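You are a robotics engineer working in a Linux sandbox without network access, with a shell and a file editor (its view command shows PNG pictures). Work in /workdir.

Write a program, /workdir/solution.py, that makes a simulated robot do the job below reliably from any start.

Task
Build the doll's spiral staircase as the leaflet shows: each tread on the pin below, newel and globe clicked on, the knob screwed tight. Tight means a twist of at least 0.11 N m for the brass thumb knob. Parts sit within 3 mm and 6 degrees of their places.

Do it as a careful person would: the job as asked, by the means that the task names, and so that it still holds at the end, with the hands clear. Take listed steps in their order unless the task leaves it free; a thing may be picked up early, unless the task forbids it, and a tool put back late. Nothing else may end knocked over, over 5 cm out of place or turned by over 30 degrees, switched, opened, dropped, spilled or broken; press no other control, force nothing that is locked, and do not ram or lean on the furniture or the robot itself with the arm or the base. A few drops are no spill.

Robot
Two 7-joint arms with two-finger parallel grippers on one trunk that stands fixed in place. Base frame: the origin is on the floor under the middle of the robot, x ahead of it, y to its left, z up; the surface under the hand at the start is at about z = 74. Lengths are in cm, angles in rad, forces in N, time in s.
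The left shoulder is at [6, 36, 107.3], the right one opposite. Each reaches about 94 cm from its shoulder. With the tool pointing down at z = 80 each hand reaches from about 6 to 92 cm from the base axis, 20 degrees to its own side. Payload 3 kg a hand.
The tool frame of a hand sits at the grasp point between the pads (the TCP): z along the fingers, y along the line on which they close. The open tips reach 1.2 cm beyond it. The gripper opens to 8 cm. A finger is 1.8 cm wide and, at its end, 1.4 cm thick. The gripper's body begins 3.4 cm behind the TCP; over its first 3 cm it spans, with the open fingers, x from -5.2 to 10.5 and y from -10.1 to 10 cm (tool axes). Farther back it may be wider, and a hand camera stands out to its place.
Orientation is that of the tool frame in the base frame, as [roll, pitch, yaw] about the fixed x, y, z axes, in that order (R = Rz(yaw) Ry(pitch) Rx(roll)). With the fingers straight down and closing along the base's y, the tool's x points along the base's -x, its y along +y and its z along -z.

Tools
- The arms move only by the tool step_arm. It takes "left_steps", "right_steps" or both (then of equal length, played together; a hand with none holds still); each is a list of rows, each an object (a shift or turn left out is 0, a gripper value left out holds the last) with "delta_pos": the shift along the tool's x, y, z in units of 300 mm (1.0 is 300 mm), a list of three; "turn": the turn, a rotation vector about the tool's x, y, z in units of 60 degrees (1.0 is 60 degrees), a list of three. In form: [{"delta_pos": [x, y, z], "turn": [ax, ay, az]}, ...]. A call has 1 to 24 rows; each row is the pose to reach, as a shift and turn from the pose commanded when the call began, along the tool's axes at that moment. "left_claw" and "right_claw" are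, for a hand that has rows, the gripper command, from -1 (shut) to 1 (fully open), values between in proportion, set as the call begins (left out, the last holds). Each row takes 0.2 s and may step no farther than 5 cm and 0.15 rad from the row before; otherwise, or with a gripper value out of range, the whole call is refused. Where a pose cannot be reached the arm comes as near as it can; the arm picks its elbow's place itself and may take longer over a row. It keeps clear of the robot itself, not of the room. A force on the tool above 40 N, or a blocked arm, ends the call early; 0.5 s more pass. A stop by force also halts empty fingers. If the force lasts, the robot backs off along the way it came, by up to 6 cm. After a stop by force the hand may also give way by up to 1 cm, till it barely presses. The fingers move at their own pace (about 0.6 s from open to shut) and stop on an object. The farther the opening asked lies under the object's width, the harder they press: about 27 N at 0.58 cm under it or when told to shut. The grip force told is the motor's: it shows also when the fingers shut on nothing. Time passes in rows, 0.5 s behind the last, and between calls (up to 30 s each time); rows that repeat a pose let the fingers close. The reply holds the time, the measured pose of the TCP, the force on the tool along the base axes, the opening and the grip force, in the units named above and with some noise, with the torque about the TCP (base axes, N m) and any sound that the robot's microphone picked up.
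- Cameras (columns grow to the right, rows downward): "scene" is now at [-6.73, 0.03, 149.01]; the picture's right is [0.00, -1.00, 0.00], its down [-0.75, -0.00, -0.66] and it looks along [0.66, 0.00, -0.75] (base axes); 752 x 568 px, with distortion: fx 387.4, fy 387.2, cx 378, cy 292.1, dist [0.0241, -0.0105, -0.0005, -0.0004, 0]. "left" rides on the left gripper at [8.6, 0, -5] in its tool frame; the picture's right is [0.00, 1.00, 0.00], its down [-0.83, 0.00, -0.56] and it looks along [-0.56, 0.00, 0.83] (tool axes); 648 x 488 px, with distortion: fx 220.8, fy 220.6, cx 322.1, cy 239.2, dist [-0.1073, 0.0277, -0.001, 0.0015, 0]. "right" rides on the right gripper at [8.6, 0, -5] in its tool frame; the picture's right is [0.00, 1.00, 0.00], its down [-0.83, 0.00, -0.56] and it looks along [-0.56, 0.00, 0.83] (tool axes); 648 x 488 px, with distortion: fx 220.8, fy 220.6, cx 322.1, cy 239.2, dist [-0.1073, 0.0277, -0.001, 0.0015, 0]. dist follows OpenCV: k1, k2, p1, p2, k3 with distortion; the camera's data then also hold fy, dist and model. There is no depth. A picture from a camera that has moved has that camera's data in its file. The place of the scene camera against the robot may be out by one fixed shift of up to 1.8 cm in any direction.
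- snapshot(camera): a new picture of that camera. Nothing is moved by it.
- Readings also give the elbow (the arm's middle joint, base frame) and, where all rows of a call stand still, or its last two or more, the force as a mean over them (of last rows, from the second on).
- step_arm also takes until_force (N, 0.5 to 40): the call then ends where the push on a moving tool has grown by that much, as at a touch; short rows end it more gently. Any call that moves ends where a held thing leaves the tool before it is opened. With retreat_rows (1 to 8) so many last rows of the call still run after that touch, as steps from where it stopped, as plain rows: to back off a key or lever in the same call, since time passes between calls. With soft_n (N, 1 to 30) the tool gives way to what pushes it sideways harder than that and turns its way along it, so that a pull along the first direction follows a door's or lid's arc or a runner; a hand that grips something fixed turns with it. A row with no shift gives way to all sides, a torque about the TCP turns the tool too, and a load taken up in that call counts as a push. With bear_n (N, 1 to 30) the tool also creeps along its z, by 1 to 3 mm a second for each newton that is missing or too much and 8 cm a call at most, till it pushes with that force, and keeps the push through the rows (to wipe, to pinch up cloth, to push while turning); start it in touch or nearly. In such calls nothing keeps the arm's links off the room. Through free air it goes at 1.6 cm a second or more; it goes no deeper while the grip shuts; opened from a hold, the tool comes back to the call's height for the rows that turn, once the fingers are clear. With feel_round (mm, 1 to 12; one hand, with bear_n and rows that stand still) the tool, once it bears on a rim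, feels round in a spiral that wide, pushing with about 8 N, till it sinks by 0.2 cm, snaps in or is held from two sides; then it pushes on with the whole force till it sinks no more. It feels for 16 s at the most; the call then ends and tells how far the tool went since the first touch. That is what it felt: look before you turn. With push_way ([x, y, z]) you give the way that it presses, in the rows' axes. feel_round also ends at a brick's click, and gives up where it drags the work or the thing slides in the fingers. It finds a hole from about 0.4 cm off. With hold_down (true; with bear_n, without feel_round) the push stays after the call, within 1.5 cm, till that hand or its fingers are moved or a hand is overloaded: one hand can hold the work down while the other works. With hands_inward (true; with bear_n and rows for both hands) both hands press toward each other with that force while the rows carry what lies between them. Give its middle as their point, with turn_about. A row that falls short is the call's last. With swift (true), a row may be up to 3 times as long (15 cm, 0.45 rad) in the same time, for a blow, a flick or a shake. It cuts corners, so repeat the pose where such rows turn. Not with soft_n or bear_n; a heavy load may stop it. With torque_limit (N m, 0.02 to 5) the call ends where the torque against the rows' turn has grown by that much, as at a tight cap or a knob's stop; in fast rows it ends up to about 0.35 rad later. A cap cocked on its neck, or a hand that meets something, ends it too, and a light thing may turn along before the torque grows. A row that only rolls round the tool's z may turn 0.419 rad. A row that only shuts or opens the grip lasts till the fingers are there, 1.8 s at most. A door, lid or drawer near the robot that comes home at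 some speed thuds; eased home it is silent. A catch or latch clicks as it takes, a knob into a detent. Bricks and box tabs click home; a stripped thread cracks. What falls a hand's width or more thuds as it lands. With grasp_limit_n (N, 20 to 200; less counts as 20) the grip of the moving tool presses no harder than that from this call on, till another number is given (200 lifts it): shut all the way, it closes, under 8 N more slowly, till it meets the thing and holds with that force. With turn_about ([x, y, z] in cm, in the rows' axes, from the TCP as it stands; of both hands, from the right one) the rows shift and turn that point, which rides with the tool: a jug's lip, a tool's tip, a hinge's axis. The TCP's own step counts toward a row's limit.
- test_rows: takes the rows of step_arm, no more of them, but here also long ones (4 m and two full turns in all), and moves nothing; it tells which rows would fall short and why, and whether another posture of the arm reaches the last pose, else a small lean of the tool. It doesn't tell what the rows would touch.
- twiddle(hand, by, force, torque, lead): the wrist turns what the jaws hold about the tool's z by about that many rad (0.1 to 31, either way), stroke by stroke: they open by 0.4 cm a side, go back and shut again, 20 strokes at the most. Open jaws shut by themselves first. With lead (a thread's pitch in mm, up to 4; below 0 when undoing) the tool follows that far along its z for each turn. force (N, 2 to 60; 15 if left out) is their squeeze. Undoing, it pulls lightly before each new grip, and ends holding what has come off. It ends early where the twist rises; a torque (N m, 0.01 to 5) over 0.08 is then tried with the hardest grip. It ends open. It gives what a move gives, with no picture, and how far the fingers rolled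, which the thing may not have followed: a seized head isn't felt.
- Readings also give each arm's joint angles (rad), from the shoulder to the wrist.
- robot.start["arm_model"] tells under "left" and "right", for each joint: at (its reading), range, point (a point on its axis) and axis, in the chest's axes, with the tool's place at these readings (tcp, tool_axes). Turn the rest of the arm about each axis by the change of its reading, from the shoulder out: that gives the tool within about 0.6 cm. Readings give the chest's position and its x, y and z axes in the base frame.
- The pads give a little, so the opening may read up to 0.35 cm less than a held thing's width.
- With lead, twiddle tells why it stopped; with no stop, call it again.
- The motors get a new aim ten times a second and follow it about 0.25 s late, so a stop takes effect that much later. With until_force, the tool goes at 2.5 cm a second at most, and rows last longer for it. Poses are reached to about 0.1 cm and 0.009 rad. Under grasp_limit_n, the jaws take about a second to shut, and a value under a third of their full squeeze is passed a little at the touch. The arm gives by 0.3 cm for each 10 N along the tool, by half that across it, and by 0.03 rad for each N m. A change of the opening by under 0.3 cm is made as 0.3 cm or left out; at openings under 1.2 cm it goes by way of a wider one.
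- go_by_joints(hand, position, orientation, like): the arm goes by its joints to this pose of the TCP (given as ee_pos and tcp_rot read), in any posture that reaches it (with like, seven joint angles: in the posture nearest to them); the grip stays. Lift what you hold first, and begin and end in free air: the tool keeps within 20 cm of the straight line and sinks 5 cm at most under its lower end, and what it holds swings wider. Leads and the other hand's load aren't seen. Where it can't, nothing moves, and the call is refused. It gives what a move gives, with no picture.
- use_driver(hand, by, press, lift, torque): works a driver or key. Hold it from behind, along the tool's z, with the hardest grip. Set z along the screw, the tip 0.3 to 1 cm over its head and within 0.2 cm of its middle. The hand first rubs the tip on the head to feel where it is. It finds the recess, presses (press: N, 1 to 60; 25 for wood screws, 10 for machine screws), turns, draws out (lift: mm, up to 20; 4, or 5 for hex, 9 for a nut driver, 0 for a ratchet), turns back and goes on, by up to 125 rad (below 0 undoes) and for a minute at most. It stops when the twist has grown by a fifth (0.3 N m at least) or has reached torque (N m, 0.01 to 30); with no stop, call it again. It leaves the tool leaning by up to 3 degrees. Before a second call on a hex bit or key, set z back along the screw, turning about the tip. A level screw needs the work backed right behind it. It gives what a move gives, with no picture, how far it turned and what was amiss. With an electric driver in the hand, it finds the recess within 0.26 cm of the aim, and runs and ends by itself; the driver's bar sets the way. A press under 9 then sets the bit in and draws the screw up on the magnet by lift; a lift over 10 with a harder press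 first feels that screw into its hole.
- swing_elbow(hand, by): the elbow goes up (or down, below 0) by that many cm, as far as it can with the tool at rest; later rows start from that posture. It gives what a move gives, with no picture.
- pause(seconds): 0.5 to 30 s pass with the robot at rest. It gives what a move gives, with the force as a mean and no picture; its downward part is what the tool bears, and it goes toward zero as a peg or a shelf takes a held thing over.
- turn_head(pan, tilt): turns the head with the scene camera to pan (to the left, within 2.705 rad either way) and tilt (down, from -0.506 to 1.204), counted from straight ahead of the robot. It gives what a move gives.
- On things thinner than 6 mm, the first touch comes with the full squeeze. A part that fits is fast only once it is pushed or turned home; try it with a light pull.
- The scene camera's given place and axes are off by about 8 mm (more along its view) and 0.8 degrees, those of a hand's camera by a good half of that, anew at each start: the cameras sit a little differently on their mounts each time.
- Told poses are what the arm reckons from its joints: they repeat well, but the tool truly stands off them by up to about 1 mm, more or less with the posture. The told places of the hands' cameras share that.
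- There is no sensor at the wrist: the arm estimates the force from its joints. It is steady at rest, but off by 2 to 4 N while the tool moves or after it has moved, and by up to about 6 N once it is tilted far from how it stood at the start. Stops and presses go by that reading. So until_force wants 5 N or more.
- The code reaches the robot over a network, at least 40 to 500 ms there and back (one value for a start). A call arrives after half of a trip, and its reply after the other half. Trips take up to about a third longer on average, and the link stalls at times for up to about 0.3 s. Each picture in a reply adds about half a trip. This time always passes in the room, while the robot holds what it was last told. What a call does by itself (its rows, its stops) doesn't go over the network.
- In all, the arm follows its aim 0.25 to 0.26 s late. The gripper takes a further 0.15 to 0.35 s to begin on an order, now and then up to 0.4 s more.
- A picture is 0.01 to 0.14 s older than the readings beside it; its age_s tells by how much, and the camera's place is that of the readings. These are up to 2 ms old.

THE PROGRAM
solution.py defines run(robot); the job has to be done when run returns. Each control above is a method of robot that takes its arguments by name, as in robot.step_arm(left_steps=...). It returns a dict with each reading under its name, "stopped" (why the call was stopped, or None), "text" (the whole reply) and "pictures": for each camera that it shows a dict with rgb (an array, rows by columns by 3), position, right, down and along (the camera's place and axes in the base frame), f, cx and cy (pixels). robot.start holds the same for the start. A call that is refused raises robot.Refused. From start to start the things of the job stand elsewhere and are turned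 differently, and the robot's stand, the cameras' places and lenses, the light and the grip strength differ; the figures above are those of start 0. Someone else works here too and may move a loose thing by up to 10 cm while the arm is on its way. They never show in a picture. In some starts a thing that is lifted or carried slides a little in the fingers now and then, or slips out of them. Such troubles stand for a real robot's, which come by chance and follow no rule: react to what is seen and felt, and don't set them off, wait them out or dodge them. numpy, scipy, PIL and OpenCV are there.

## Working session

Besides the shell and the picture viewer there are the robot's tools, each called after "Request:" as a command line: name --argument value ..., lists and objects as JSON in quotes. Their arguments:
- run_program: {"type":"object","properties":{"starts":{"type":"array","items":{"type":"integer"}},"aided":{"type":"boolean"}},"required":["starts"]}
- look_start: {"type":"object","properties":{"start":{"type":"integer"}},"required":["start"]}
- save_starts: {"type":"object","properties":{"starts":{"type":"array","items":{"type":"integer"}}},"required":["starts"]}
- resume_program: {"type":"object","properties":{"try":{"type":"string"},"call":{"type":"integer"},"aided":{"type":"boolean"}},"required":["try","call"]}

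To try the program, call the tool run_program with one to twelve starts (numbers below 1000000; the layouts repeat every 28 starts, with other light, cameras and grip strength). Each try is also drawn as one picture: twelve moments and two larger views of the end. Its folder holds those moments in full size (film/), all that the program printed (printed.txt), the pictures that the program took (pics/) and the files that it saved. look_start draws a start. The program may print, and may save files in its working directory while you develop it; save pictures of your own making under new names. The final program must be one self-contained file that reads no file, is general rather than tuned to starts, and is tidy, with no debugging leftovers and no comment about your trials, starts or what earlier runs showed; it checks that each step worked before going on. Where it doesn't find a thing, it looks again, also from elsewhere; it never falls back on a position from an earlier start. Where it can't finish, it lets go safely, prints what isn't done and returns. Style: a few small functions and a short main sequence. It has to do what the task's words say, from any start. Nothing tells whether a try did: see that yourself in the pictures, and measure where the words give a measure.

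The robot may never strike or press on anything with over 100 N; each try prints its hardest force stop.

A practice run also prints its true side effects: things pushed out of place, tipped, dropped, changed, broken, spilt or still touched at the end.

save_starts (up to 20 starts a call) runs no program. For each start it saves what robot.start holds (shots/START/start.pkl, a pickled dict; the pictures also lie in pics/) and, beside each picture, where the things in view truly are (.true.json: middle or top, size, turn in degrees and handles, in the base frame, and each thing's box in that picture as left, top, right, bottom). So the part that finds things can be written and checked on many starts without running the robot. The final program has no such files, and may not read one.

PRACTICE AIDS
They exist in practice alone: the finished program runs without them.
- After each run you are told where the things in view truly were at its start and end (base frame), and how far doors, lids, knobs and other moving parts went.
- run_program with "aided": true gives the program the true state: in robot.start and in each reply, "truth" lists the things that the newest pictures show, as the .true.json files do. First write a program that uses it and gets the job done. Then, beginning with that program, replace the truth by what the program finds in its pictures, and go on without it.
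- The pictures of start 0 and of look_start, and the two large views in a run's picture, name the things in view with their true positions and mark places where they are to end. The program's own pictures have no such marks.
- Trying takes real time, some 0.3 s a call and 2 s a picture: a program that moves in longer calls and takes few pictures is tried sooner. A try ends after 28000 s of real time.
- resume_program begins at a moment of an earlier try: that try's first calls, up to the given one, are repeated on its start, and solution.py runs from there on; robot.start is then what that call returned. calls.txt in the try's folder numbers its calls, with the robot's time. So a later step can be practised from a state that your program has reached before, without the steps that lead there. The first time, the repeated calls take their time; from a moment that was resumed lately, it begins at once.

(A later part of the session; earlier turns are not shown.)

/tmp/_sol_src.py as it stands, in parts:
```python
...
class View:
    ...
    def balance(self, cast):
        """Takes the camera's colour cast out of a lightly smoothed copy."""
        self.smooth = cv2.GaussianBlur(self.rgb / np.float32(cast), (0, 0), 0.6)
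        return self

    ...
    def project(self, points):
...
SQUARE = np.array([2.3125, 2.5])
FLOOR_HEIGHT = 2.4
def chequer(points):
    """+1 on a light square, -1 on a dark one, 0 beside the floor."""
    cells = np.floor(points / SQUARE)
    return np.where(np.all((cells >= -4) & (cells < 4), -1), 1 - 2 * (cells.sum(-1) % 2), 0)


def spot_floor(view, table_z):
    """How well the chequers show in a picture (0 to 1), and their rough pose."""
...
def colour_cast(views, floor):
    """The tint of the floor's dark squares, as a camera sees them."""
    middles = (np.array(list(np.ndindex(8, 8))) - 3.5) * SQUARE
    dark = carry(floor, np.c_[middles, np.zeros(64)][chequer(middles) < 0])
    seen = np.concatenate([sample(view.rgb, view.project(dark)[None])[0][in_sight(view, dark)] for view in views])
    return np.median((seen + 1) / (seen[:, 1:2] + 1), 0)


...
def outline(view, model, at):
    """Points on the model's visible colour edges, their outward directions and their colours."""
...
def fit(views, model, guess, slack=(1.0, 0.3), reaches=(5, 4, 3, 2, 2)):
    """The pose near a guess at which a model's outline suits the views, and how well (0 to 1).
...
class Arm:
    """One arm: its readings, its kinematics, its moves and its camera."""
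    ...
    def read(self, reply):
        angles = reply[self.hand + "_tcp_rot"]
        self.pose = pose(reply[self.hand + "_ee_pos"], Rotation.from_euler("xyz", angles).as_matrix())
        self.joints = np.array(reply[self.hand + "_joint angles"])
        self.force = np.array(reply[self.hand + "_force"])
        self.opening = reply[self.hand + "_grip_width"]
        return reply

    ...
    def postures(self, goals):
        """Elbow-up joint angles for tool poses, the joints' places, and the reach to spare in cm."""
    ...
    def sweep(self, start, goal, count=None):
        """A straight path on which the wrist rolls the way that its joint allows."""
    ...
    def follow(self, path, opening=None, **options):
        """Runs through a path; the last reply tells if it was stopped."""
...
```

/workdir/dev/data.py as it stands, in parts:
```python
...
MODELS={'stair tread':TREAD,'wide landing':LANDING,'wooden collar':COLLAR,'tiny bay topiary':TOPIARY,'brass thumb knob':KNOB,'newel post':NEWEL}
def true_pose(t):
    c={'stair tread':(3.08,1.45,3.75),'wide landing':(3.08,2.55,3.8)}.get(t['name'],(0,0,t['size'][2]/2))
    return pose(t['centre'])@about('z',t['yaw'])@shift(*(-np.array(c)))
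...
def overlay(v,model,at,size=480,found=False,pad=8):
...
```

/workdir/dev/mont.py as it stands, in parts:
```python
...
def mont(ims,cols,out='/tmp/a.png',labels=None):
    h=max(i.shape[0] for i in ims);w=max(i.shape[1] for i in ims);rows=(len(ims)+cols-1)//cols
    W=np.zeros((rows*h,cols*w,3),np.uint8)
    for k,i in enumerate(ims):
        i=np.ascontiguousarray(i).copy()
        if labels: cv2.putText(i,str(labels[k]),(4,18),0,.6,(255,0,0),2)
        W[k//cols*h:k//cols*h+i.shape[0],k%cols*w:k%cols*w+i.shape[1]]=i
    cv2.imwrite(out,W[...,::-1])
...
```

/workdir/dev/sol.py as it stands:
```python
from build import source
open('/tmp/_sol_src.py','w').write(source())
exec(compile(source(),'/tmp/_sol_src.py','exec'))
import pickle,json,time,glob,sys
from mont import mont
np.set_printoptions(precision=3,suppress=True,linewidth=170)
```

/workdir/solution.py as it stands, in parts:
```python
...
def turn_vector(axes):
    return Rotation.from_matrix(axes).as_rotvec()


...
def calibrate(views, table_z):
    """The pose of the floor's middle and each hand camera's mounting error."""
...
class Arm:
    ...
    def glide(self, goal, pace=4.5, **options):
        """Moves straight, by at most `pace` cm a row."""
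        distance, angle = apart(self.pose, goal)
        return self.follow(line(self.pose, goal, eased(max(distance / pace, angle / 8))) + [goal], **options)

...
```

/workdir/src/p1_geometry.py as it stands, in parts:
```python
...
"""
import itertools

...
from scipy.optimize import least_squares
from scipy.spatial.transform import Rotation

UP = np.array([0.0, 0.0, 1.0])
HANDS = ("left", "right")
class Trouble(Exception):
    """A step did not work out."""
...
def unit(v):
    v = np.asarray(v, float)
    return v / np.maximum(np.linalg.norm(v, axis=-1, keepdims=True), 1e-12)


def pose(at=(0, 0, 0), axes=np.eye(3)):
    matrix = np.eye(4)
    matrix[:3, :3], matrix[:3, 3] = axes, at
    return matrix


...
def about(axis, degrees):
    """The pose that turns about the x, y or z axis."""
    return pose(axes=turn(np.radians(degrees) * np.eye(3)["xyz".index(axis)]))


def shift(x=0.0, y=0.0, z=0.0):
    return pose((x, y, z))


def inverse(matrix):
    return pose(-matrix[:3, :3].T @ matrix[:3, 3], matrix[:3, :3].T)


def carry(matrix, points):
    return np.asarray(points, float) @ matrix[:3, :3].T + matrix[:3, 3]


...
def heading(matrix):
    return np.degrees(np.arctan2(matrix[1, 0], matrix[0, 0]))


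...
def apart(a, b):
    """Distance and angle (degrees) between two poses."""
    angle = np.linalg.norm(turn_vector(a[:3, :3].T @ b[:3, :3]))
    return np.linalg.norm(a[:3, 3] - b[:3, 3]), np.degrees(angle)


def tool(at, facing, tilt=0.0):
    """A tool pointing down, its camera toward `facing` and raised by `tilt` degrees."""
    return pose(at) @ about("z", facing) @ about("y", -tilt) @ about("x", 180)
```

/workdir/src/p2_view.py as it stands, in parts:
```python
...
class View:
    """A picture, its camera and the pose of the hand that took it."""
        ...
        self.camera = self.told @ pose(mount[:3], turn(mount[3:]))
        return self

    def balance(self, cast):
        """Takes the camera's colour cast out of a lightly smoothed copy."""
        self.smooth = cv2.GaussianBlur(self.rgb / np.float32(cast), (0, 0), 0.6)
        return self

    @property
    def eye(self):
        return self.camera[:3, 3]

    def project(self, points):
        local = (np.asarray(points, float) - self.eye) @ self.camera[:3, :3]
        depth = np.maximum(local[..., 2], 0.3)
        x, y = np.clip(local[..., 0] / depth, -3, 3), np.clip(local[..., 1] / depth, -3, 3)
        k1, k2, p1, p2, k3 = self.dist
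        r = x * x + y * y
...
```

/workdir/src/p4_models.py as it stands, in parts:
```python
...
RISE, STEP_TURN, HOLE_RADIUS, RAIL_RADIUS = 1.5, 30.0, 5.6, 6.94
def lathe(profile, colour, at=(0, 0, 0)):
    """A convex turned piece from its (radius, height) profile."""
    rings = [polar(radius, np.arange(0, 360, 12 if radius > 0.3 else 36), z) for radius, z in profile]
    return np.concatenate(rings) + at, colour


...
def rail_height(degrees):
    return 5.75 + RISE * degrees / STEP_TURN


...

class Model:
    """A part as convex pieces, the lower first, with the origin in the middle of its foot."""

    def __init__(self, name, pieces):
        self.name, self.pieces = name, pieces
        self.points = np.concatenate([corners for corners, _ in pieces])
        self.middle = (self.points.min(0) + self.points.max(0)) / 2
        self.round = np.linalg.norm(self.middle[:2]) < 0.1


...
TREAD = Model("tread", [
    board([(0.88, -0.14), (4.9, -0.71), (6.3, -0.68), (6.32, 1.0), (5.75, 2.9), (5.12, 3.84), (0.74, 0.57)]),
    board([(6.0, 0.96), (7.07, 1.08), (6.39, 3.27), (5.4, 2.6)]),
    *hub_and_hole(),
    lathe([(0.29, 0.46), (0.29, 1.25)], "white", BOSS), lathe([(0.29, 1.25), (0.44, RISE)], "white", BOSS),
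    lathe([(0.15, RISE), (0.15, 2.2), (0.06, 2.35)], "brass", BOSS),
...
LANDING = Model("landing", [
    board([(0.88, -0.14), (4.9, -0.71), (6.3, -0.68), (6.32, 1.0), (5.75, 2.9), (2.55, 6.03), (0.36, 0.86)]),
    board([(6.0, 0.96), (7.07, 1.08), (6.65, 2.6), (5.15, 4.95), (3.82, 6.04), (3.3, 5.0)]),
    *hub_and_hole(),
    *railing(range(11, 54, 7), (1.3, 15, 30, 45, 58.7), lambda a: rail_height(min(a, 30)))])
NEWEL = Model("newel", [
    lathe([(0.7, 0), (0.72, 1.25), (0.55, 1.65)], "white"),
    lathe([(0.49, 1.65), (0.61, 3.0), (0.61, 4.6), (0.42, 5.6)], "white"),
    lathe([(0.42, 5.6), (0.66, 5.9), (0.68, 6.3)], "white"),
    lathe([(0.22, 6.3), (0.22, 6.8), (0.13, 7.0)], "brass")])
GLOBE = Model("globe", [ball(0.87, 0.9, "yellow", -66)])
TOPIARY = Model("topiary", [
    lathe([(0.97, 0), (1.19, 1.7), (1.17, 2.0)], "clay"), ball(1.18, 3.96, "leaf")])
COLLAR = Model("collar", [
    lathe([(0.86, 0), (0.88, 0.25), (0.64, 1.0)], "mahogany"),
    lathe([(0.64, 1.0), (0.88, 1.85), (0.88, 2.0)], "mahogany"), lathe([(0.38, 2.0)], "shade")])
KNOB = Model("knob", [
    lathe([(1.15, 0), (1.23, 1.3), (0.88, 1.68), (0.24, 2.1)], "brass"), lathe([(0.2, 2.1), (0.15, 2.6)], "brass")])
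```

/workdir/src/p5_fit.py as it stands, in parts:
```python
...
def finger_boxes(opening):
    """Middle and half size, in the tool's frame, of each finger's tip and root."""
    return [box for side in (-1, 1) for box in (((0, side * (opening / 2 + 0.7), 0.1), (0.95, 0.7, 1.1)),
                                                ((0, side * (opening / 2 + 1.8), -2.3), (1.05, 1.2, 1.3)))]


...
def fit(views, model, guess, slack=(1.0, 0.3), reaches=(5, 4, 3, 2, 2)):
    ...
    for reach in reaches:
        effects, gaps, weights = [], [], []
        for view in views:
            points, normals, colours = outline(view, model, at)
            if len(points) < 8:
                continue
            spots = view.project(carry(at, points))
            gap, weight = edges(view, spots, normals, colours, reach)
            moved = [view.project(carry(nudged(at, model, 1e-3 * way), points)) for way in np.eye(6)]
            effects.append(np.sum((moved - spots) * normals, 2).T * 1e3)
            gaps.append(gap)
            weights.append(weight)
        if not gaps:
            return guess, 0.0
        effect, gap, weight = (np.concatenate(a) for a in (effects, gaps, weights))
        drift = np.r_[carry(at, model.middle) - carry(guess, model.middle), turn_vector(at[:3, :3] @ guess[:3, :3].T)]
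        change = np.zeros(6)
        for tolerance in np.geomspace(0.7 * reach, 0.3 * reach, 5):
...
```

View /tmp/a.png

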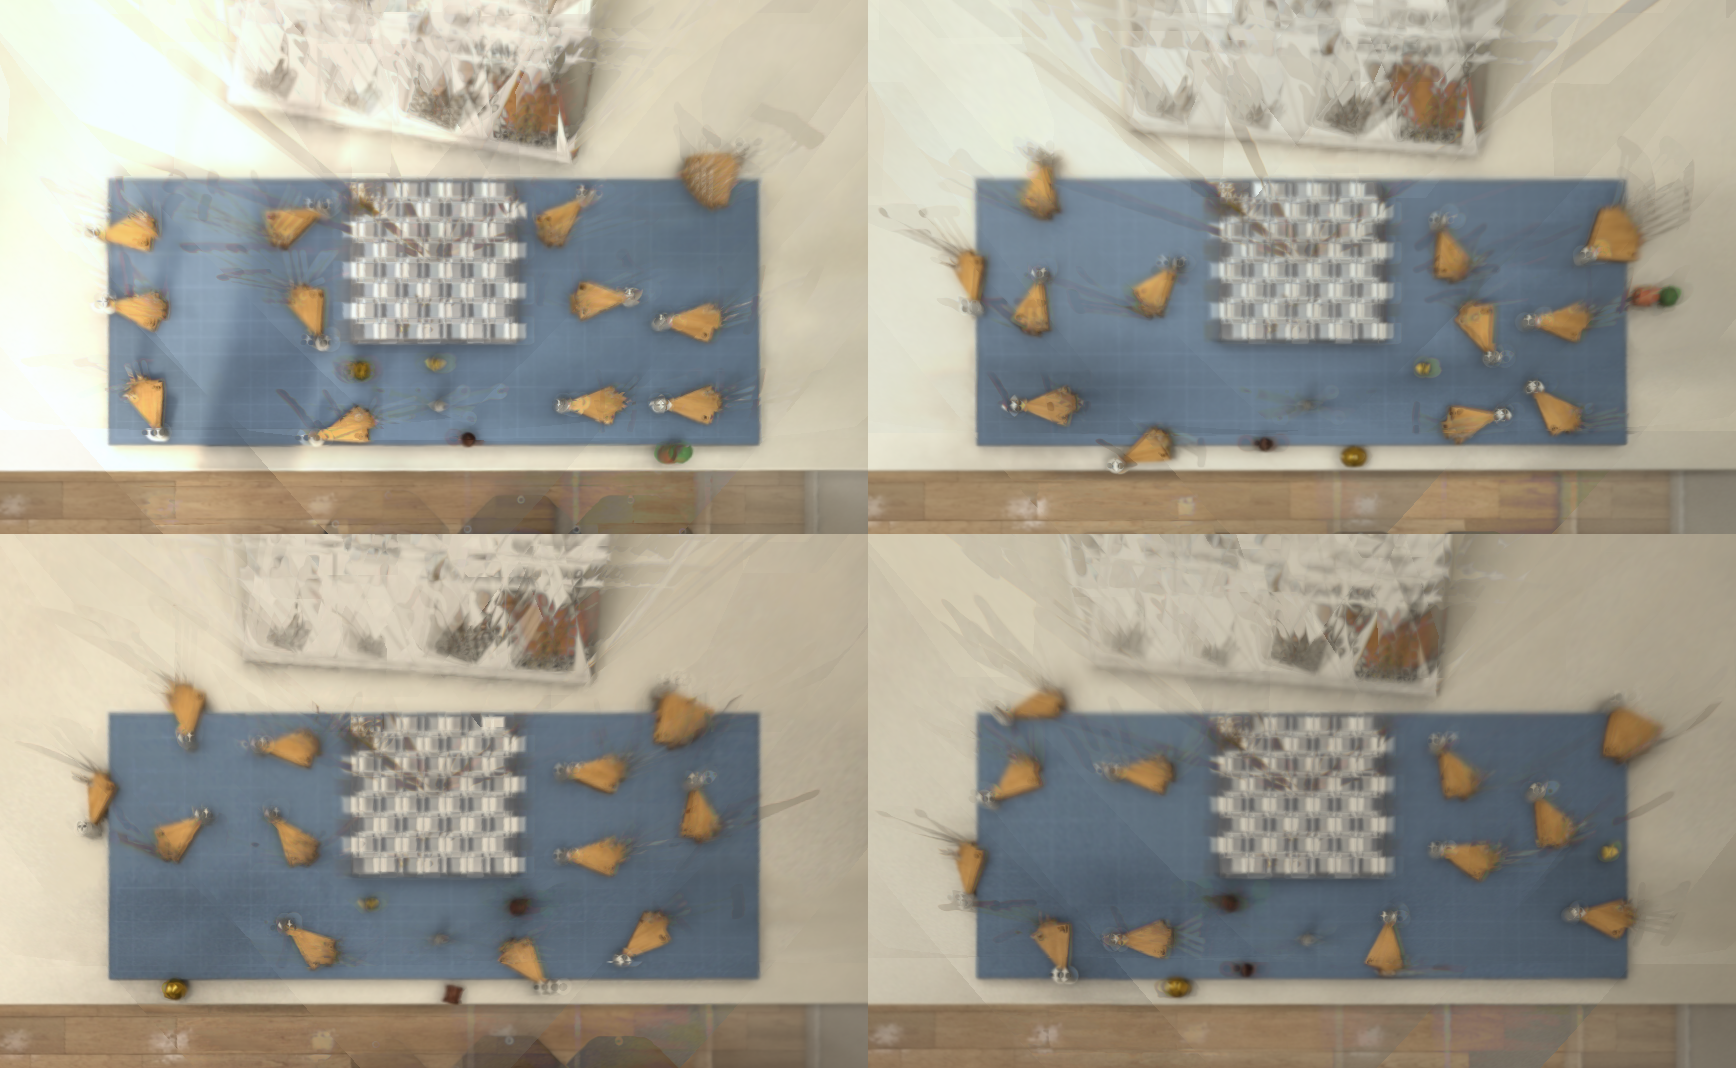

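```bash
cd /workdir && python - <<'E'
s=open('src/p1_geometry.py').read()
s=s.replace("from scipy.spatial.transform","from scipy.spatial import cKDTree\nfrom scipy.spatial.transform")
s=s.replace('''def tool(at''','''def moved(matrix, by):
    return pose(matrix[:3, 3] + by, matrix[:3, :3])


def tool(at''')
open('src/p1_geometry.py','w').write(s)

s=open('src/p2_view.py').read()
s=s.replace('''    @property
    def eye''','''    def from_tool(self):
        """The same view in the frame of its tool, where a held part stands still."""
        view = copy.copy(self)
        view.camera, view.tool = inverse(self.tool) @ self.camera, np.eye(4)
        return view

    @property
    def eye''')
open('src/p2_view.py','w').write(s)
s=open('src/p1_geometry.py').read().replace("import itertools","import copy\nimport itertools");open('src/p1_geometry.py','w').write(s)

s=open('src/p4_models.py').read()
s=s.replace('''class Model:''','''def thinned(points, spacing):
    return points[np.unique(np.floor(points / spacing), axis=0, return_index=True)[1]]


def filled(corners):
    """Points all over a convex piece."""
    corners = thinned(corners, 0.25)
    shares = np.linspace(0, 1, int(np.ptp(corners, axis=0).max() / 0.4) + 2)[:, None, None, None]
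    return thinned(np.r_[corners, (shares * corners + (1 - shares) * corners[:, None]).reshape(-1, 3)], 0.55)


class Model:''')
s=s.replace('''        self.middle =''','''        self.cloud = np.concatenate([filled(corners) for corners, _ in pieces])
        self.middle =''')
s=s.rstrip()+'''

# The base, in the frame of the floor's middle.
ROD_FOOT, NEWEL_FOOT, RING_FOOT = (0.8, 0, 0), (-7.72, 2.6, 0), (7.0, 7.8, 0)
ROD_LENGTH, PIN_LENGTH = 22.25, 0.9
ROD = Model("rod", [lathe([(0.35, 0), (0.35, ROD_LENGTH)], "brass")])
ROD_TIP = Model("rod tip", [lathe([(0.35, -6), (0.35, -0.95)], "brass"), lathe([(0.26, -0.95), (0.26, 0)], "brass")])
PIN = Model("pin", [lathe([(0.24, 0), (0.24, 0.77), (0.1, 0.92)], "brass")])
RING = Model("ring", [lathe([(1.48, 0), (1.48, 0.37)], "brass")])


'''
open('src/p4_models.py','w').write(s)
s=open('src/p5_fit.py').read()
s=s.replace("            moved = [view","            shifted = [view").replace("(moved - spots)","(shifted - spots)")
open('src/p5_fit.py','w').write(s)
E
cat > src/p7_room.py <<'E'


# ---------------------------------------------------------------- room to move

TABLE_Z, MAT_HEIGHT = 74.0, 0.9
MAT = np.array([(-21.2, -38.8), (10.1, 38.8)])
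# Middle and half size, in the tool's frame, of the gripper's body, its camera and the wrist.
BODY = [((0, 0, -7.2), (2.0, 10.2, 3.8)), ((0, 0, -9.5), (3.2, 10.2, 1.5)), ((-4.0, 0, -6.6), (1.3, 1.6, 1.8)),
        ((6.4, 0, -6.8), (4.4, 2.0, 2.2)), ((0, 0, -20), (4.6, 4.6, 9)), ((0, -6.5, -14), (3.5, 3.2, 3))]
LINK_RADIUS = 7.0


class Thing:
    """A part, and where it is thought to be."""

    def __init__(self, model, at, placed=False):
        self.model, self.pose, self.placed = model, at, placed

    @property
    def cloud(self):
        return carry(self.pose, self.model.cloud)

    @property
    def middle(self):
        return carry(self.pose, self.model.middle)


def box_corners(boxes):
    signs = np.array(list(itertools.product((-1, 1), repeat=3)))
    return np.concatenate([np.array(middle) + signs * half for middle, half in boxes])


def box_gaps(tools, boxes, points):
    """For each tool pose, the least distance between boxes that ride on it and some points."""
    middles, halves = np.float32(boxes).transpose(1, 0, 2)
    gaps = []
    for at in tools:
        local = np.float32((points - at[:3, 3]) @ at[:3, :3])
        local = local[(np.abs(local[:, :2]).max(1) < 14) & (local[:, 2] < 5), None]
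        outside = np.maximum(np.abs(local - middles) - halves, 0)
        gaps.append(np.sqrt(np.einsum("ijk,ijk->ij", outside, outside).min(initial=9)))
    return np.array(gaps)


def ride(tools, points):
    """Points of the tool's frame, for each of several tool poses."""
    return points @ tools[:, :3, :3].transpose(0, 2, 1) + tools[:, None, :3, 3]


class Room:
    """The robot, the base of the staircase and the parts around it."""

    def __init__(self, robot):
        self.robot = robot
        self.arms = [Arm(robot, hand) for hand in HANDS]
        self.floor, self.things = None, []

    def on_floor(self, point):
        return self.floor @ shift(*point)

    def level(self, points):
        """The height of the table, the mat or the floor under some points."""
        flat = carry(inverse(self.floor), points)[..., :2]
        on_mat = np.all((flat > MAT[0]) & (flat < MAT[1]), -1)
        below = np.where(chequer(flat) != 0, 0, FLOOR_HEIGHT - MAT_HEIGHT * on_mat)
        return self.floor[2, 3] - below

    def wall_gaps(self, points):
        """How far points are from the leaflet behind the floor, the back shelf and the side wall."""
        x, y, z = np.moveaxis(carry(inverse(self.floor), points), -1, 0)
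        leaflet = np.maximum.reduce([(12.5 + 0.42 * z - x) * 0.92, np.abs(y) - 26, z - 27.5])
        return np.minimum.reduce([leaflet, 32 - x, y + 68])

    def obstacles(self, arm, skip):
        """Points on the rod, the floor's rim, the other hand and all parts but one."""
        other = self.arms[arm.side > 0]
        along = np.linspace(-4, 4, 25)
        rim = np.array([point for a in along for b in (-4, 4) for point in ((a, b, 0), (b, a, 0))]) * [*SQUARE, 0]
        clouds = [carry(self.floor, rim), carry(self.on_floor(ROD_FOOT), ROD.cloud),
                  carry(other.pose, box_corners(BODY))]
        return np.concatenate(clouds + [thing.cloud for thing in self.things if thing is not skip])

    def margins(self, arm, tools, opening, thing=None, held=None):
        """The gap round the arm and its reach to spare at tool poses; `thing` may be `held`."""
        tools, fingers = np.array(tools), finger_boxes(opening)
        points = self.obstacles(arm, thing)
        _, pivots, spare = arm.postures(tools)
        links = np.concatenate([np.linspace(pivots[:, 3], pivots[:, 4], 7, axis=1), pivots[:, 6:]], 1)
        tips, body = ride(tools, box_corners(fingers)), ride(tools, box_corners(BODY))
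        tree = cKDTree(points)
        gaps = [box_gaps(tools, BODY + fingers, points),
                8 * (tips[..., 2] - self.level(tips) - 0.05).min(1), (body[..., 2] - self.level(body)).min(1),
                self.wall_gaps(np.concatenate([tips, body], 1)).min(1),
                np.minimum(self.wall_gaps(links), tree.query(links, distance_upper_bound=12)[0]).min(1) - LINK_RADIUS]
        if held is not None:
            load = ride(tools @ held, thing.model.cloud)
            gaps += [self.wall_gaps(load).min(1), tree.query(load, distance_upper_bound=4)[0].min(1)]
        elif thing is not None:
            gaps.append(3 * box_gaps(tools, BODY + fingers, thing.cloud))
        return np.minimum.reduce(gaps), spare

    def routes(self, arm, goal, lowest):
        """Ways up, across and down to a goal, the low and direct ones first."""
        start, home = arm.pose, arm.pivots[0] + [40, 0, 0]
        for height in np.arange(max(min(start[2, 3], goal[2, 3]), lowest), TABLE_Z + 46, 4):
            for pull in (0, 0.2, 0.6):
                tops = [moved(end, pull * (home - end[:3, 3]) * [1, 1, 0] + max(height - end[2, 3], 0) * UP)
                        for end in (start, goal)]
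                yield [start, *tops, goal]

    def travel(self, arm, goal, thing=None, held=None):
        """Takes the hand to a goal by a way that is clear of everything."""
        hanging = 3.0 if held is None else 1 - carry(goal @ held, thing.model.cloud)[:, 2].min() + goal[2, 3]
        end_gaps = self.margins(arm, [arm.pose, goal], arm.opening, thing, held)[0]
        needed = [min(2.0, 0.7 * gap) for gap in (end_gaps[0], 9, end_gaps[1])]
        direct = [[arm.pose, arm.pose, goal, goal]] if apart(arm.pose, goal)[0] < 13 else []
        for corners in itertools.chain(direct, self.routes(arm, goal, TABLE_Z + 10 + hanging)):
            legs = [(a, b, gap) for a, b, gap in zip(corners, corners[1:], needed) if max(apart(a, b)) > 0.01]
            if all(self.is_clear(arm, *leg, thing, held) for leg in legs):
                reply = arm.follow([step for a, b, _ in legs for step in arm.sweep(a, b)] + [goal])
                if reply["stopped"] or apart(arm.pose, goal)[0] > 0.5 or apart(arm.pose, goal)[1] > 3:
                    raise Trouble(f"the {arm.hand} arm fell short on its way ({reply['stopped']})")
                return
        raise Trouble(f"no clear way for the {arm.hand} arm")

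    def is_clear(self, arm, start, end, gap, thing, held):
        distance, angle = apart(start, end)
        path = arm.sweep(start, end, int(distance / 2.5 + angle / 12) + 2)
        gaps, spare = self.margins(arm, path, arm.opening, thing, held)
        return gaps.min() >= gap and spare.min() > 0

    def park(self, arm):
        """Takes a hand out of the way, to its own side."""
        middle = self.floor[1, 3]
        goal = tool((38, middle + 44 * arm.side, TABLE_Z + 32), 180)
        if apart(arm.pose, goal)[0] > 1:
            self.travel(arm, goal)


# ---------------------------------------------------------------- choosing a grasp

class Grasp:
    """Where the tool sits on a part, how wide the part is there, and how unwelcome that hold is."""

    def __init__(self, site, tilt, back, width, cost):
        self.pose = site @ tool((0, 0, 0), 0, tilt) @ shift(z=-back)
        self.tilt, self.width, self.cost = tilt, width, cost
        self.opening = width + 1.7


def rail_grasps(degrees):
    site = about("z", degrees) @ shift(RAIL_RADIUS - 0.03, 0, rail_height(degrees) - 0.2)
    return [Grasp(site @ about("z", facing), tilt, 0.0, 0.34, abs(tilt - 30) / 100)
            for facing in (-90, 90) for tilt in (-20, 0, 15, 30, 45, 55, 65)]


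def waist_grasps(height, width, tilts=range(-90, 91, 15)):
    return [Grasp(shift(z=height), tilt, back, width, abs(tilt) / 50 + back / 2)
            for tilt in tilts for back in (0.0, 0.3, 0.55, 0.75)]


GRASPS = {TREAD: rail_grasps(15), LANDING: rail_grasps(15),
          TOPIARY: waist_grasps(2.9, 2.36), NEWEL: waist_grasps(4.1, 1.22), GLOBE: waist_grasps(0.9, 1.74),
          COLLAR: waist_grasps(1.0, 1.76), KNOB: waist_grasps(0.85, 2.42)}
LOOK_HEIGHT = 7.0


def spins(model):
    """The turns that leave a part as it is."""
    return np.array([about("z", angle) for angle in range(0, 360, 15 if model.round else 360)])


def way_out(at):
    """The direction nearest to straight up in which open fingers slide off a part."""
    return unit(UP - at[2, 1] * at[:3, 1] - 0.5 * at[:3, 2])


def ease(room, arm, thing, grasp, at, rise=0.0):
    """The best turn of a part at a pose for a grasp, and how roomy that is; the hand also goes `rise` higher."""
    options = at @ spins(thing.model)
    tools = options @ grasp.pose
    stages = [tools, [moved(t, 3 * way_out(t)) for t in tools], [moved(t, LOOK_HEIGHT * way_out(t)) for t in tools]]
    stages += [[moved(t, z * UP) for t in tools] for z in np.linspace(0, rise, int(rise / 5) + 2)[1:] if rise]
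    others = copy.copy(room)
    others.things = [other for other in room.things if other is not thing]
    gap, spare = (a.reshape(len(stages), -1).min(0) for a in
                  others.margins(arm, np.concatenate(stages), grasp.opening, Thing(thing.model, at)))
    score = np.where((gap > 0.35) & (spare > 0.5), np.minimum(gap, 1.5) + np.minimum(spare, 6) / 6, -np.inf)
    score = score + 0.05 * np.minimum(gap, 3) + 0.01 * np.minimum(spare, 15)
    return score.max(), options[score.argmax()]


class Plan:
    """One arm taking one part to one place."""

    def __init__(self, score, arm, thing, grasp, start, target):
        self.score, self.arm, self.thing, self.grasp = score, arm, thing, grasp
        self.start, self.target = start, target


def best_plan(room, things, target, rise=0.0, allowed=lambda grasp: True):
    """The roomiest way to take one of some like parts to a target, if there is any."""
    best = None
    for grasp in sorted(filter(allowed, GRASPS[things[0].model]), key=lambda grasp: grasp.cost):
        if best and best.score > 2.5 - grasp.cost:
            break
        for arm in room.arms:
            at_target, turned = ease(room, arm, things[0], grasp, target, rise)
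            for thing in things if np.isfinite(at_target) else []:
                at_start, start = ease(room, arm, thing, grasp, thing.pose)
                score = 0.8 * min(at_start, at_target) + 0.1 * (at_start + at_target) - grasp.cost
                if score > (best.score if best else -np.inf):
                    best = Plan(score, arm, thing, grasp, start, turned)
    return best
E
cat > /tmp/t9.py <<'E'
import sys;sys.path.insert(0,'/workdir/dev')
from data import *
class R: pass
print({m.name:len(m.cloud) for m in (TREAD,LANDING,NEWEL,GLOBE,TOPIARY,COLLAR,KNOB,ROD)})
def mkroom(s):
    r=R();r.start=pickle.load(open(f'/workdir/shots/{s}/start.pkl','rb'));room=Room(r)
    T={}
    for f in glob.glob(f'/workdir/shots/{s}/pics/*.true.json'):
        for t in json.load(open(f))['things']: T[(t['name'],tuple(t['centre']))]=t
    T=[t for t in T.values() if t['name'] in MODELS]
    c=spot_floor(View(r.start['pictures']['scene']),74)[1][:3,3]
    room.floor=shift(55.4+5*round((c[0]-55.4)/5),7+5*round((c[1]-7)/5),76.4)
    room.things=[Thing(MODELS[t['name']],true_pose(t)) for t in T]
    for a in room.arms:a.pose=tool((38,room.floor[1,3]+44*a.side,106),180)
    return room
for s in map(int,sys.argv[1:]):
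    room=mkroom(s);t0=time.time();print('start',s,room.floor[:2,3],len(room.things))
    for m,foot in ((TOPIARY,RING_FOOT),(NEWEL,NEWEL_FOOT)):
        th=[t for t in room.things if t.model is m]
        if not th: continue
        p=best_plan(room,th,room.on_floor(foot));print(' ',m.name,p and (round(p.score,2),p.arm.hand,p.grasp.tilt,round(heading(p.start)),round(heading(p.target))),round(time.time()-t0,1))
        th[0].pose=room.on_floor(foot);th[0].placed=True
    out=[]
    for k in range(12):
        th=[t for t in room.things if t.model is (TREAD if k<11 else LANDING) and not t.placed]
        if not th: continue
        seat=room.on_floor(ROD_FOOT)@shift(z=1.5*k)@about('z',180+30*k)
        p=best_plan(room,th,seat,ROD_LENGTH+1.5-1.5*k)
        out.append(f'{k}:'+(f'{p.score:.1f}{p.arm.hand[0]}{p.grasp.tilt}' if p else 'NONE'))
        t=p.thing if p else th[0];t.pose=seat;t.placed=True
    print(' ',' '.join(out),round(time.time()-t0,1))
E
python /tmp/t9.py 0 3 14 17
```

```text
{'tread': 255, 'landing': 445, 'newel': 148, 'globe': 48, 'topiary': 172, 'collar': 72, 'knob': 96, 'rod': 164}
start 0 [65.4  2. ] 16
  topiary (np.float64(0.67), 'left', 15, 8, -165) 4.2
  newel (np.float64(2.4), 'right', 0, 0, -60) 4.3
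  0:2.2r55 1:1.8r45 2:1.8r55 3:1.8l55 4:1.7l55 5:1.4r55 6:1.7l65 7:NONE 8:NONE 9:2.0l15 10:NONE 11:2.0r0 10.3
start 3 [55.4  7. ] 16
  topiary (np.float64(2.5), 'left', 0, 103, 180) 0.1
  newel (np.float64(2.29), 'right', 0, -90, 150) 0.4
  0:2.2l55 1:1.9r45 2:1.8r55 3:1.8l55 4:1.9l55 5:1.7l45 6:1.8l55 7:1.4r65 8:NONE 9:1.8l15 10:1.8l55 11:1.4r0 7.9
start 14 [75.4 -3. ] 16
  topiary None 4.6
  newel (np.float64(2.67), 'left', 0, 15, 165) 4.8
  0:2.2r55 1:1.7r45 2:1.3r65 3:1.3l55 4:NONE 5:1.5r55 6:1.4l65 7:NONE 8:1.7r45 9:1.8l15 10:1.5r-20 11:1.9r0 10.1
start 17 [75.4 -8. ] 16
  topiary (np.float64(0.9), 'left', -30, 43, 135) 3.6
  newel (np.float64(2.64), 'left', 0, -30, 120) 3.8
  0:2.3r55 1:1.7r45 2:1.2r65 3:0.9l55 4:NONE 5:NONE 6:1.2l65 7:NONE 8:NONE 9:1.9l30 10:NONE 11:NONE 9.2
```

```bash
cd /workdir && cat > src/p8_hands.py <<'E'


# ---------------------------------------------------------------- looking at a part and taking it

FIXED = 1e-4


def settle(arm, goal, lever=8.0):
    """Creeps up to a pose till the readings agree with it."""
    for _ in range(3):
        distance, angle = apart(arm.pose, goal)
        if distance + lever * np.radians(angle) < 0.03:
            break
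        arm.follow([goal, goal])


def grip(arm, opening):
    return arm.follow([arm.pose], opening)


def look_twice(room, arm, over, thing=None, held=None, spread=4.0):
    """Pictures from either side of a pose."""
    ways = [(0, 1, 0), (0, -1, 0), (1, 0, 0), (-1, 0, 0), (0, 0, 0)]
    spots = [over @ shift(*np.multiply(way, spread)) for way in ways]
    gaps, spare = room.margins(arm, spots, arm.opening, thing, held)
    views = []
    for index in np.argsort(-np.minimum(np.minimum(gaps, spare), 1.2), kind="stable")[:2]:
        room.travel(arm, spots[index], thing, held)
        views.append(arm.view())
    return views


def take(room, plan):
    """Looks at a part, grips it and lifts it. Returns its pose in the hand."""
    arm, thing, grasp = plan.arm, plan.thing, plan.grasp
    room.park(room.arms[arm.side > 0])
    thing.pose = plan.start
    goal = thing.pose @ grasp.pose
    grip(arm, grasp.opening + 2)
    views = look_twice(room, arm, moved(goal, LOOK_HEIGHT * way_out(goal)))
    slack = (0.5, (FIXED, FIXED, FIXED)) if thing.model.round else (0.5, 0.1)
    thing.pose, quality = fit(views, thing.model, thing.pose, slack)
    note("take", views, thing.model, thing.pose, quality)
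    goal = thing.pose @ grasp.pose
    arm.glide(moved(goal, LOOK_HEIGHT * way_out(goal)), opening=grasp.opening)
    arm.glide(moved(goal, 2.5 * way_out(goal)))
    arm.glide(goal, 1.0, until_force=9)
    settle(arm, goal)
    grip(arm, 0)
    held = inverse(arm.pose) @ thing.pose
    arm.glide(moved(arm.pose, 3 * UP), 1.0)
    return held
E
cat > dev/devhooks.py <<'E'
import pickle,time,os
LOG=[];ROOM=[None]
np.set_printoptions(precision=3,suppress=True,linewidth=170)
def _dump(v): return dict(rgb=np.uint8(v.rgb),hand=v.hand,tool=v.tool,opening=v.opening,focus=v.focus,centre=v.centre,dist=v.dist,camera=v.camera,told=v.told,cast=v.cast)
_bal=View.balance
def _balance(self,cast): self.cast=cast;return _bal(self,cast)
View.balance=_balance
NOTE=[0]
def note(tag,views,model,at,quality,**more):
    NOTE[0]+=1
    pickle.dump(dict(tag=tag,views=[_dump(v) for v in views],model=model.name,at=at,quality=quality,**more),open(f'note{NOTE[0]:03d}.pkl','wb'))
    print(f'[{NOTE[0]}] {tag} {model.name} at {at[:3,3]} rv {np.degrees(turn_vector(at[:3,:3]))} q {quality:.2f}',more or '')
class Spy:
    def __init__(s,robot): s._r=robot;s.start=robot.start;s.Refused=robot.Refused;s.calls=0;s.time=robot.start.get('time_s');s.truth={};s.last=None
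    def __getattr__(s,name):
        f=getattr(s._r,name)
        def g(**k):
            s.calls+=1;r=f(**k);s.time=r.get('time_s',s.time);s.last=r
            for t in r.get('truth') or []: s.truth[(t['name'],tuple(t['centre']))]=t
            if r.get('stopped'): print('   STOP',s.calls,name,r['stopped'])
            snd=[l for l in r['text'].split('\n') if 'sound' in l.lower() or 'heard' in l.lower()]
            if snd: print('   SOUND',s.calls,snd)
            return r
        return g
MODELS={m.name:m for m in (TREAD,LANDING,NEWEL,GLOBE,TOPIARY,COLLAR,KNOB)}
def save_state(room,**more):
    r=room.robot
    st=dict(floor=room.floor,arms=[(a.mount,a.cast) for a in room.arms],things=[(t.model.name,t.pose,t.placed) for t in room.things],calls=r.calls,model=r.start['arm_model'],more=more,note=NOTE[0])
    os.makedirs('/workdir/states',exist_ok=True)
    pickle.dump(st,open('/workdir/states/%.2f.pkl'%r.time,'wb'));print('STATE call',r.calls,'time',r.time)
def load_state(robot):
    t=robot.start['time_s'];f='/workdir/states/%.2f.pkl'%t
    if t==0 or not os.path.exists(f): return None,None
    st=pickle.load(open(f,'rb'));robot.start=dict(robot.start,arm_model=st['model']);robot.calls=st['calls'];NOTE[0]=st['note']
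    room=Room(robot);room.floor=st['floor']
    for a,(m,c) in zip(room.arms,st['arms']): a.mount,a.cast=m,c
    room.things=[Thing(MODELS[n],p,pl) for n,p,pl in st['things']]
    return room,st['more']
E
cat > dev/x_exp.py <<'E'
CAMERA=np.array([8.6,0,-5.])
def camera_pose(eye,facing,tilt):
    t=tool((0,0,0),facing,tilt); t[:3,3]=np.array(eye)-t[:3,:3]@CAMERA; return t
TM={'stair tread':TREAD,'wide landing':LANDING,'wooden collar':COLLAR,'tiny bay topiary':TOPIARY,'brass thumb knob':KNOB,'newel post':NEWEL}
def true_pose(t):
    c={'stair tread':(3.08,1.45,3.75),'wide landing':(3.08,2.55,3.8)}.get(t['name'],(0,0,t['size'][2]/2))
    return pose(t['centre'])@about('z',t['yaw'])@shift(*(-np.array(c)))
def setup(robot):
    room=Room(robot)
    sc,room.floor=max((spot_floor(View(p),74) for p in robot.start['pictures'].values()),key=lambda e:e[0])
    c=room.floor[:3,3];views=[]
    for a in room.arms:
        g=a.pose.copy();g[2,3]=max(g[2,3],105);a.glide(g);room.park(a)
    for a in room.arms:
        s=a.side
        for eye,f,t in [((-24,32,34),180,5),((-10,32,33),180,0),((-10,15,33),180,0),((-18,0,33),180,25),((-24,2,25),180,-25),((-18,4,21),170,0),((-2,17,21),95,5),((-6,18,33),110,30)]:
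            room.travel(a,camera_pose(c+np.array(eye)*[1,s,1],f*s,t));views.append(a.view())
        room.park(a)
    room.floor,m=calibrate(views,74);print(room.floor[:3,3],heading(room.floor),m)
    for a in room.arms:
        a.mount=m[a.hand];a.cast=colour_cast([v for v in views if v.hand==a.hand],room.floor)
    for v in views: v.balance(room.arms[v.hand=='right'].cast)
    for t in robot.truth.values():
        if t['name'] in TM:
            md=TM[t['name']];at,q=fit(views,md,true_pose(t),(.3,FIXED if md.round else .2));room.things.append(Thing(md,at))
    room.things.append(Thing(GLOBE,fit(views,GLOBE,shift(44.1,27.7,74.9),(.3,FIXED))[0]))
    grip(room.arms[0],8);save_state(room)
    return room
E
cat > dev/x1.py <<'E'
def run(robot):
    robot=Spy(robot);room,more=load_state(robot)
    if room is None: room=setup(robot)
    print([(t.model.name,t.pose[:3,3].round(1).tolist()) for t in room.things])
E
cat > dev/build.py <<'E'
import glob,sys
def source(*extra):
    s=''.join(open(f).read() for f in sorted(glob.glob('/workdir/src/p*.py')))
    for e in extra: s+='\n\n'+open(e if e.startswith('/') else '/workdir/dev/'+e).read()
    return s
if __name__=='__main__':
    s=source(*sys.argv[1:]).rstrip()+'\n';compile(s,'solution','exec')
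    open('/workdir/solution.py','w').write(s)
E
python dev/build.py devhooks.py x_exp.py x1.py
```

```text
(no output)
```

Request:
run_program --starts '[0]' --aided true

```text
start 0: the program ran to its end; ended at 74 s after 41 calls; force stops 0; side effects: none; picture: runs/009_start0/film.png
truly, at the start (base frame, cm): stair tread middle [48.5, 18.1, 78.7], turned -17.0 degrees; stair tread middle [62.2, -34.1, 78.7], turned -79.0 degrees; stair tread middle [49.1, 31.5, 78.7], turned -83.0 degrees; stair tread middle [48.8, -27.2, 78.7], turned 23.0 degrees; stair tread middle [59.2, 20.9, 78.7], turned -105.0 degrees; stair tread middle [58.3, -14.0, 78.7], turned -63.0 degrees; stair tread middle [58.6, 40.5, 78.7], turned 178.0 degrees; stair tread middle [44.2, -38.3, 78.5], turned 64.0 degrees; stair tread middle [68.8, 18.2, 78.7], turned 16.0 degrees; stair tread middle [69.3, -14.6, 78.7], turned 71.0 degrees; stair tread middle [70.9, 32.4, 78.7], turned 60.0 degrees; wide landing middle [71.6, -33.2, 78.7], turned -109.0 degrees; wooden collar middle [53.3, 4.2, 75.9], turned -150.0 degrees; tiny bay topiary middle [59.3, -24.0, 77.4], turned -22.0 degrees; brass thumb knob middle [59.1, 33.1, 76.2], turned 56.0 degrees; newel post middle [48.8, 1.4, 78.4], turned -90.0 degrees
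truly, at the end (base frame, cm): stair tread middle [48.5, 18.1, 78.7], turned -17.0 degrees; stair tread middle [62.2, -34.1, 78.7], turned -79.0 degrees; stair tread middle [49.1, 31.5, 78.7], turned -83.0 degrees; stair tread middle [48.8, -27.2, 78.7], turned 23.0 degrees; stair tread middle [59.2, 20.9, 78.7], turned -105.0 degrees; stair tread middle [58.3, -14.0, 78.7], turned -63.0 degrees; stair tread middle [58.6, 40.5, 78.7], turned 178.0 degrees; stair tread middle [44.2, -38.3, 78.5], turned 64.0 degrees; stair tread middle [68.8, 18.2, 78.7], turned 16.0 degrees; stair tread middle [69.3, -14.6, 78.7], turned 71.0 degrees; stair tread middle [70.9, 32.4, 78.7], turned 60.0 degrees; wide landing middle [71.6, -33.2, 78.7], turned -109.0 degrees; wooden collar middle [53.3, 4.2, 75.9], turned -150.0 degrees; tiny bay topiary middle [59.3, -24.0, 77.4], turned -22.0 degrees; brass thumb knob middle [59.1, 33.1, 76.2], turned 56.0 degrees; newel post middle [48.8, 1.4, 78.4], turned -90.0 degrees
[65.56   1.934 76.294] -0.012555309470367895 {'left': array([ 0.181, -0.36 ,  0.206,  0.004, -0.005, -0.006]), 'right': array([-0.303,  0.061, -0.559,  0.004, -0.006,  0.009])}
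STATE call 41 time 74.0
[('tread', [45.2, 17.6, 74.9]), ('tread', [60.2, -31.2, 75.0]), ('tread', [47.4, 34.3, 75.0]), ('tread', [46.7, -29.8, 75.0]), ('tread', [58.7, 24.3, 75.0]), ('tread', [55.7, -11.9, 75.0]), ('tread', [61.9, 41.7, 74.9]), ('tread', [44.3, -41.1, 74.1]), ('tread', [66.3, 15.8, 75.0]), ('tread', [69.8, -18.0, 75.0]), ('tread', [70.7, 29.0, 75.0]), ('landing', [70.2, -29.4, 75.0]), ('collar', [53.4, 4.1, 74.9]), ('topiary', [59.4, -24.0, 74.9]), ('knob', [59.2, 33.1, 74.8]), ('newel', [48.9, 1.4, 74.9]), ('globe', [44.2, 27.8, 74.9])]
```

```bash
cd /workdir && ls -la states; tail -3 runs/009_start0/calls.txt; cat > dev/x1.py <<'E'
def err(arm,goal):
    d=inverse(goal)@arm.pose
    return f'dpos {arm.pose[:3,3]-goal[:3,3]} drot {np.degrees(turn_vector(arm.pose[:3,:3]@goal[:3,:3].T))} F {arm.force}'
def inhand(arm,views,thing,held,tag):
    vs=[v.from_tool() for v in views]
    h,q=fit(vs,thing.model,held,(.5,.15));w=arm.pose@h
    note(tag,vs,thing.model,h,q,world=w[:3,3],lean=np.degrees(turn_vector(w[:3,:3]@about('z',-heading(w))[:3,:3])),heading=round(heading(w),2))
    return h
def run(robot):
    robot=Spy(robot);room,more=load_state(robot)
    if room is None: room=setup(robot)
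    for k in range(2):
        seat=room.on_floor(ROD_FOOT)@shift(z=1.5*k)@about('z',180+30*k)
        plan=best_plan(room,[t for t in room.things if t.model is TREAD and not t.placed],seat,ROD_LENGTH+1.5-1.5*k)
        arm,thing=plan.arm,plan.thing;print(arm.hand,plan.grasp.tilt,thing.pose[:3,3])
        held=take(room,plan);print('grip',arm.opening,robot.last[arm.hand+'_grasp_force'],'held',held[:3,3],np.degrees(turn_vector(held[:3,:3])))
        held=inhand(arm,[arm.view()],thing,held,'lifted')
        tip=room.on_floor(ROD_FOOT)@shift(z=ROD_LENGTH)
        over=moved(seat,(tip[2,3]+1.5-seat[2,3])*UP)
        views=[]
        for dy in (3,-3):
            room.travel(arm,over@about('z',15)@shift(y=dy)@about('z',-15)@inverse(held),thing,held);views.append(arm.view())
            inhand(arm,views[-1:],thing,held,'side')
        held=inhand(arm,views,thing,held,'both')
        t2,q=fit(views,ROD_TIP,tip,(.3,FIXED));note('tip',views,ROD_TIP,t2,q,d=t2[:3,3]-tip[:3,3])
        seat=moved(seat,(t2[:3,3]-tip[:3,3])*[1,1,0])
        def at(z): return moved(seat,(z-seat[2,3])*UP)@inverse(held)
        g=at(t2[2,3]+.6);arm.glide(g,1);print(err(arm,g))
        for i in range(3): arm.follow([g,g]);print(err(arm,g))
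        inhand(arm,[arm.view()],thing,held,'over')
        g=at(t2[2,3]-.6);arm.glide(g,.4);print(err(arm,g))
        inhand(arm,[arm.view()],thing,held,'in1')
        g=at(t2[2,3]-3);arm.glide(g,.4);print(err(arm,g))
        inhand(arm,[arm.view()],thing,held,'in2')
        g=at(seat[2,3]+1.3);arm.glide(g,1.5,until_force=10);print(err(arm,g))
        inhand(arm,[arm.view()],thing,held,'low')
        g=at(seat[2,3]+0.05);arm.glide(g,.3,until_force=10);print(err(arm,g))
        inhand(arm,[arm.view()],thing,held,'seat')
        grip(arm,2.0);g=arm.pose;arm.glide(moved(g,3*way_out(g)),1);v=[arm.view()]
        thing.pose,q=fit(v,TREAD,seat,(.3,.1));note('placed',v,TREAD,thing.pose,q,d=thing.pose[:3,3]-seat[:3,3],dh=heading(inverse(seat)@thing.pose));thing.placed=True
        thing.pose=seat
        arm.glide(moved(arm.pose,4*way_out(g)));room.park(arm);save_state(room)
E
python dev/build.py devhooks.py x_exp.py x1.py
cat > dev/notes.py <<'E'
import sys;sys.path.insert(0,'/workdir/dev')
from data import *
ALL={m.name:m for m in globals().copy().values() if isinstance(m,Model)}
def mkview(d):
    v=View.__new__(View);v.__dict__.update(d);v.rgb=np.float32(d['rgb']);return v.balance(d['cast'])
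def load(run,n):
    N=pickle.load(open(glob.glob(f'/workdir/runs/{run}*')[0]+f'/note{n:03d}.pkl','rb'));N['views']=[mkview(d) for d in N['views']];return N
if __name__=='__main__':
    ims=[];L=[];full='-f' in sys.argv;a=[x for x in sys.argv[1:] if x[0]!='-'];size=320 if '-s' in sys.argv else 400
    for n in a[1:]:
        for n in (range(int(n.split(':')[0]),int(n.split(':')[1])+1) if ':' in n else [int(n)]):
            N=load(a[0],n)
            for v in N['views']:
                if full:
                    im=np.uint8(v.rgb).copy();P=outline(v,ALL[N['model']],N['at'])[0]
                    for q in v.project(carry(N['at'],P))[::3]: im[np.clip(int(q[1]+.5),0,487),np.clip(int(q[0]+.5),0,647)]=(0,255,0)
                    ims.append(im[::-1,::-1][70:])
                else: ims.append(overlay(v,ALL[N['model']],N['at'],size))
                L.append(f"{n} {N['tag']}")
    mont(ims,min(len(ims),3 if full else (6 if size==320 else 5)),labels=L)
E
```

```text
total 16
drwxr-xr-x 2 agent agent 4096 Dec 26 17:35 .
drwxr-xr-x 9 agent agent 4096 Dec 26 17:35 ..
-rw-r--r-- 1 agent agent 5187 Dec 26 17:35 74.00.pkl
39 63.0 s snapshot
40 68.0 s step_arm
41 74.0 s step_arm
```

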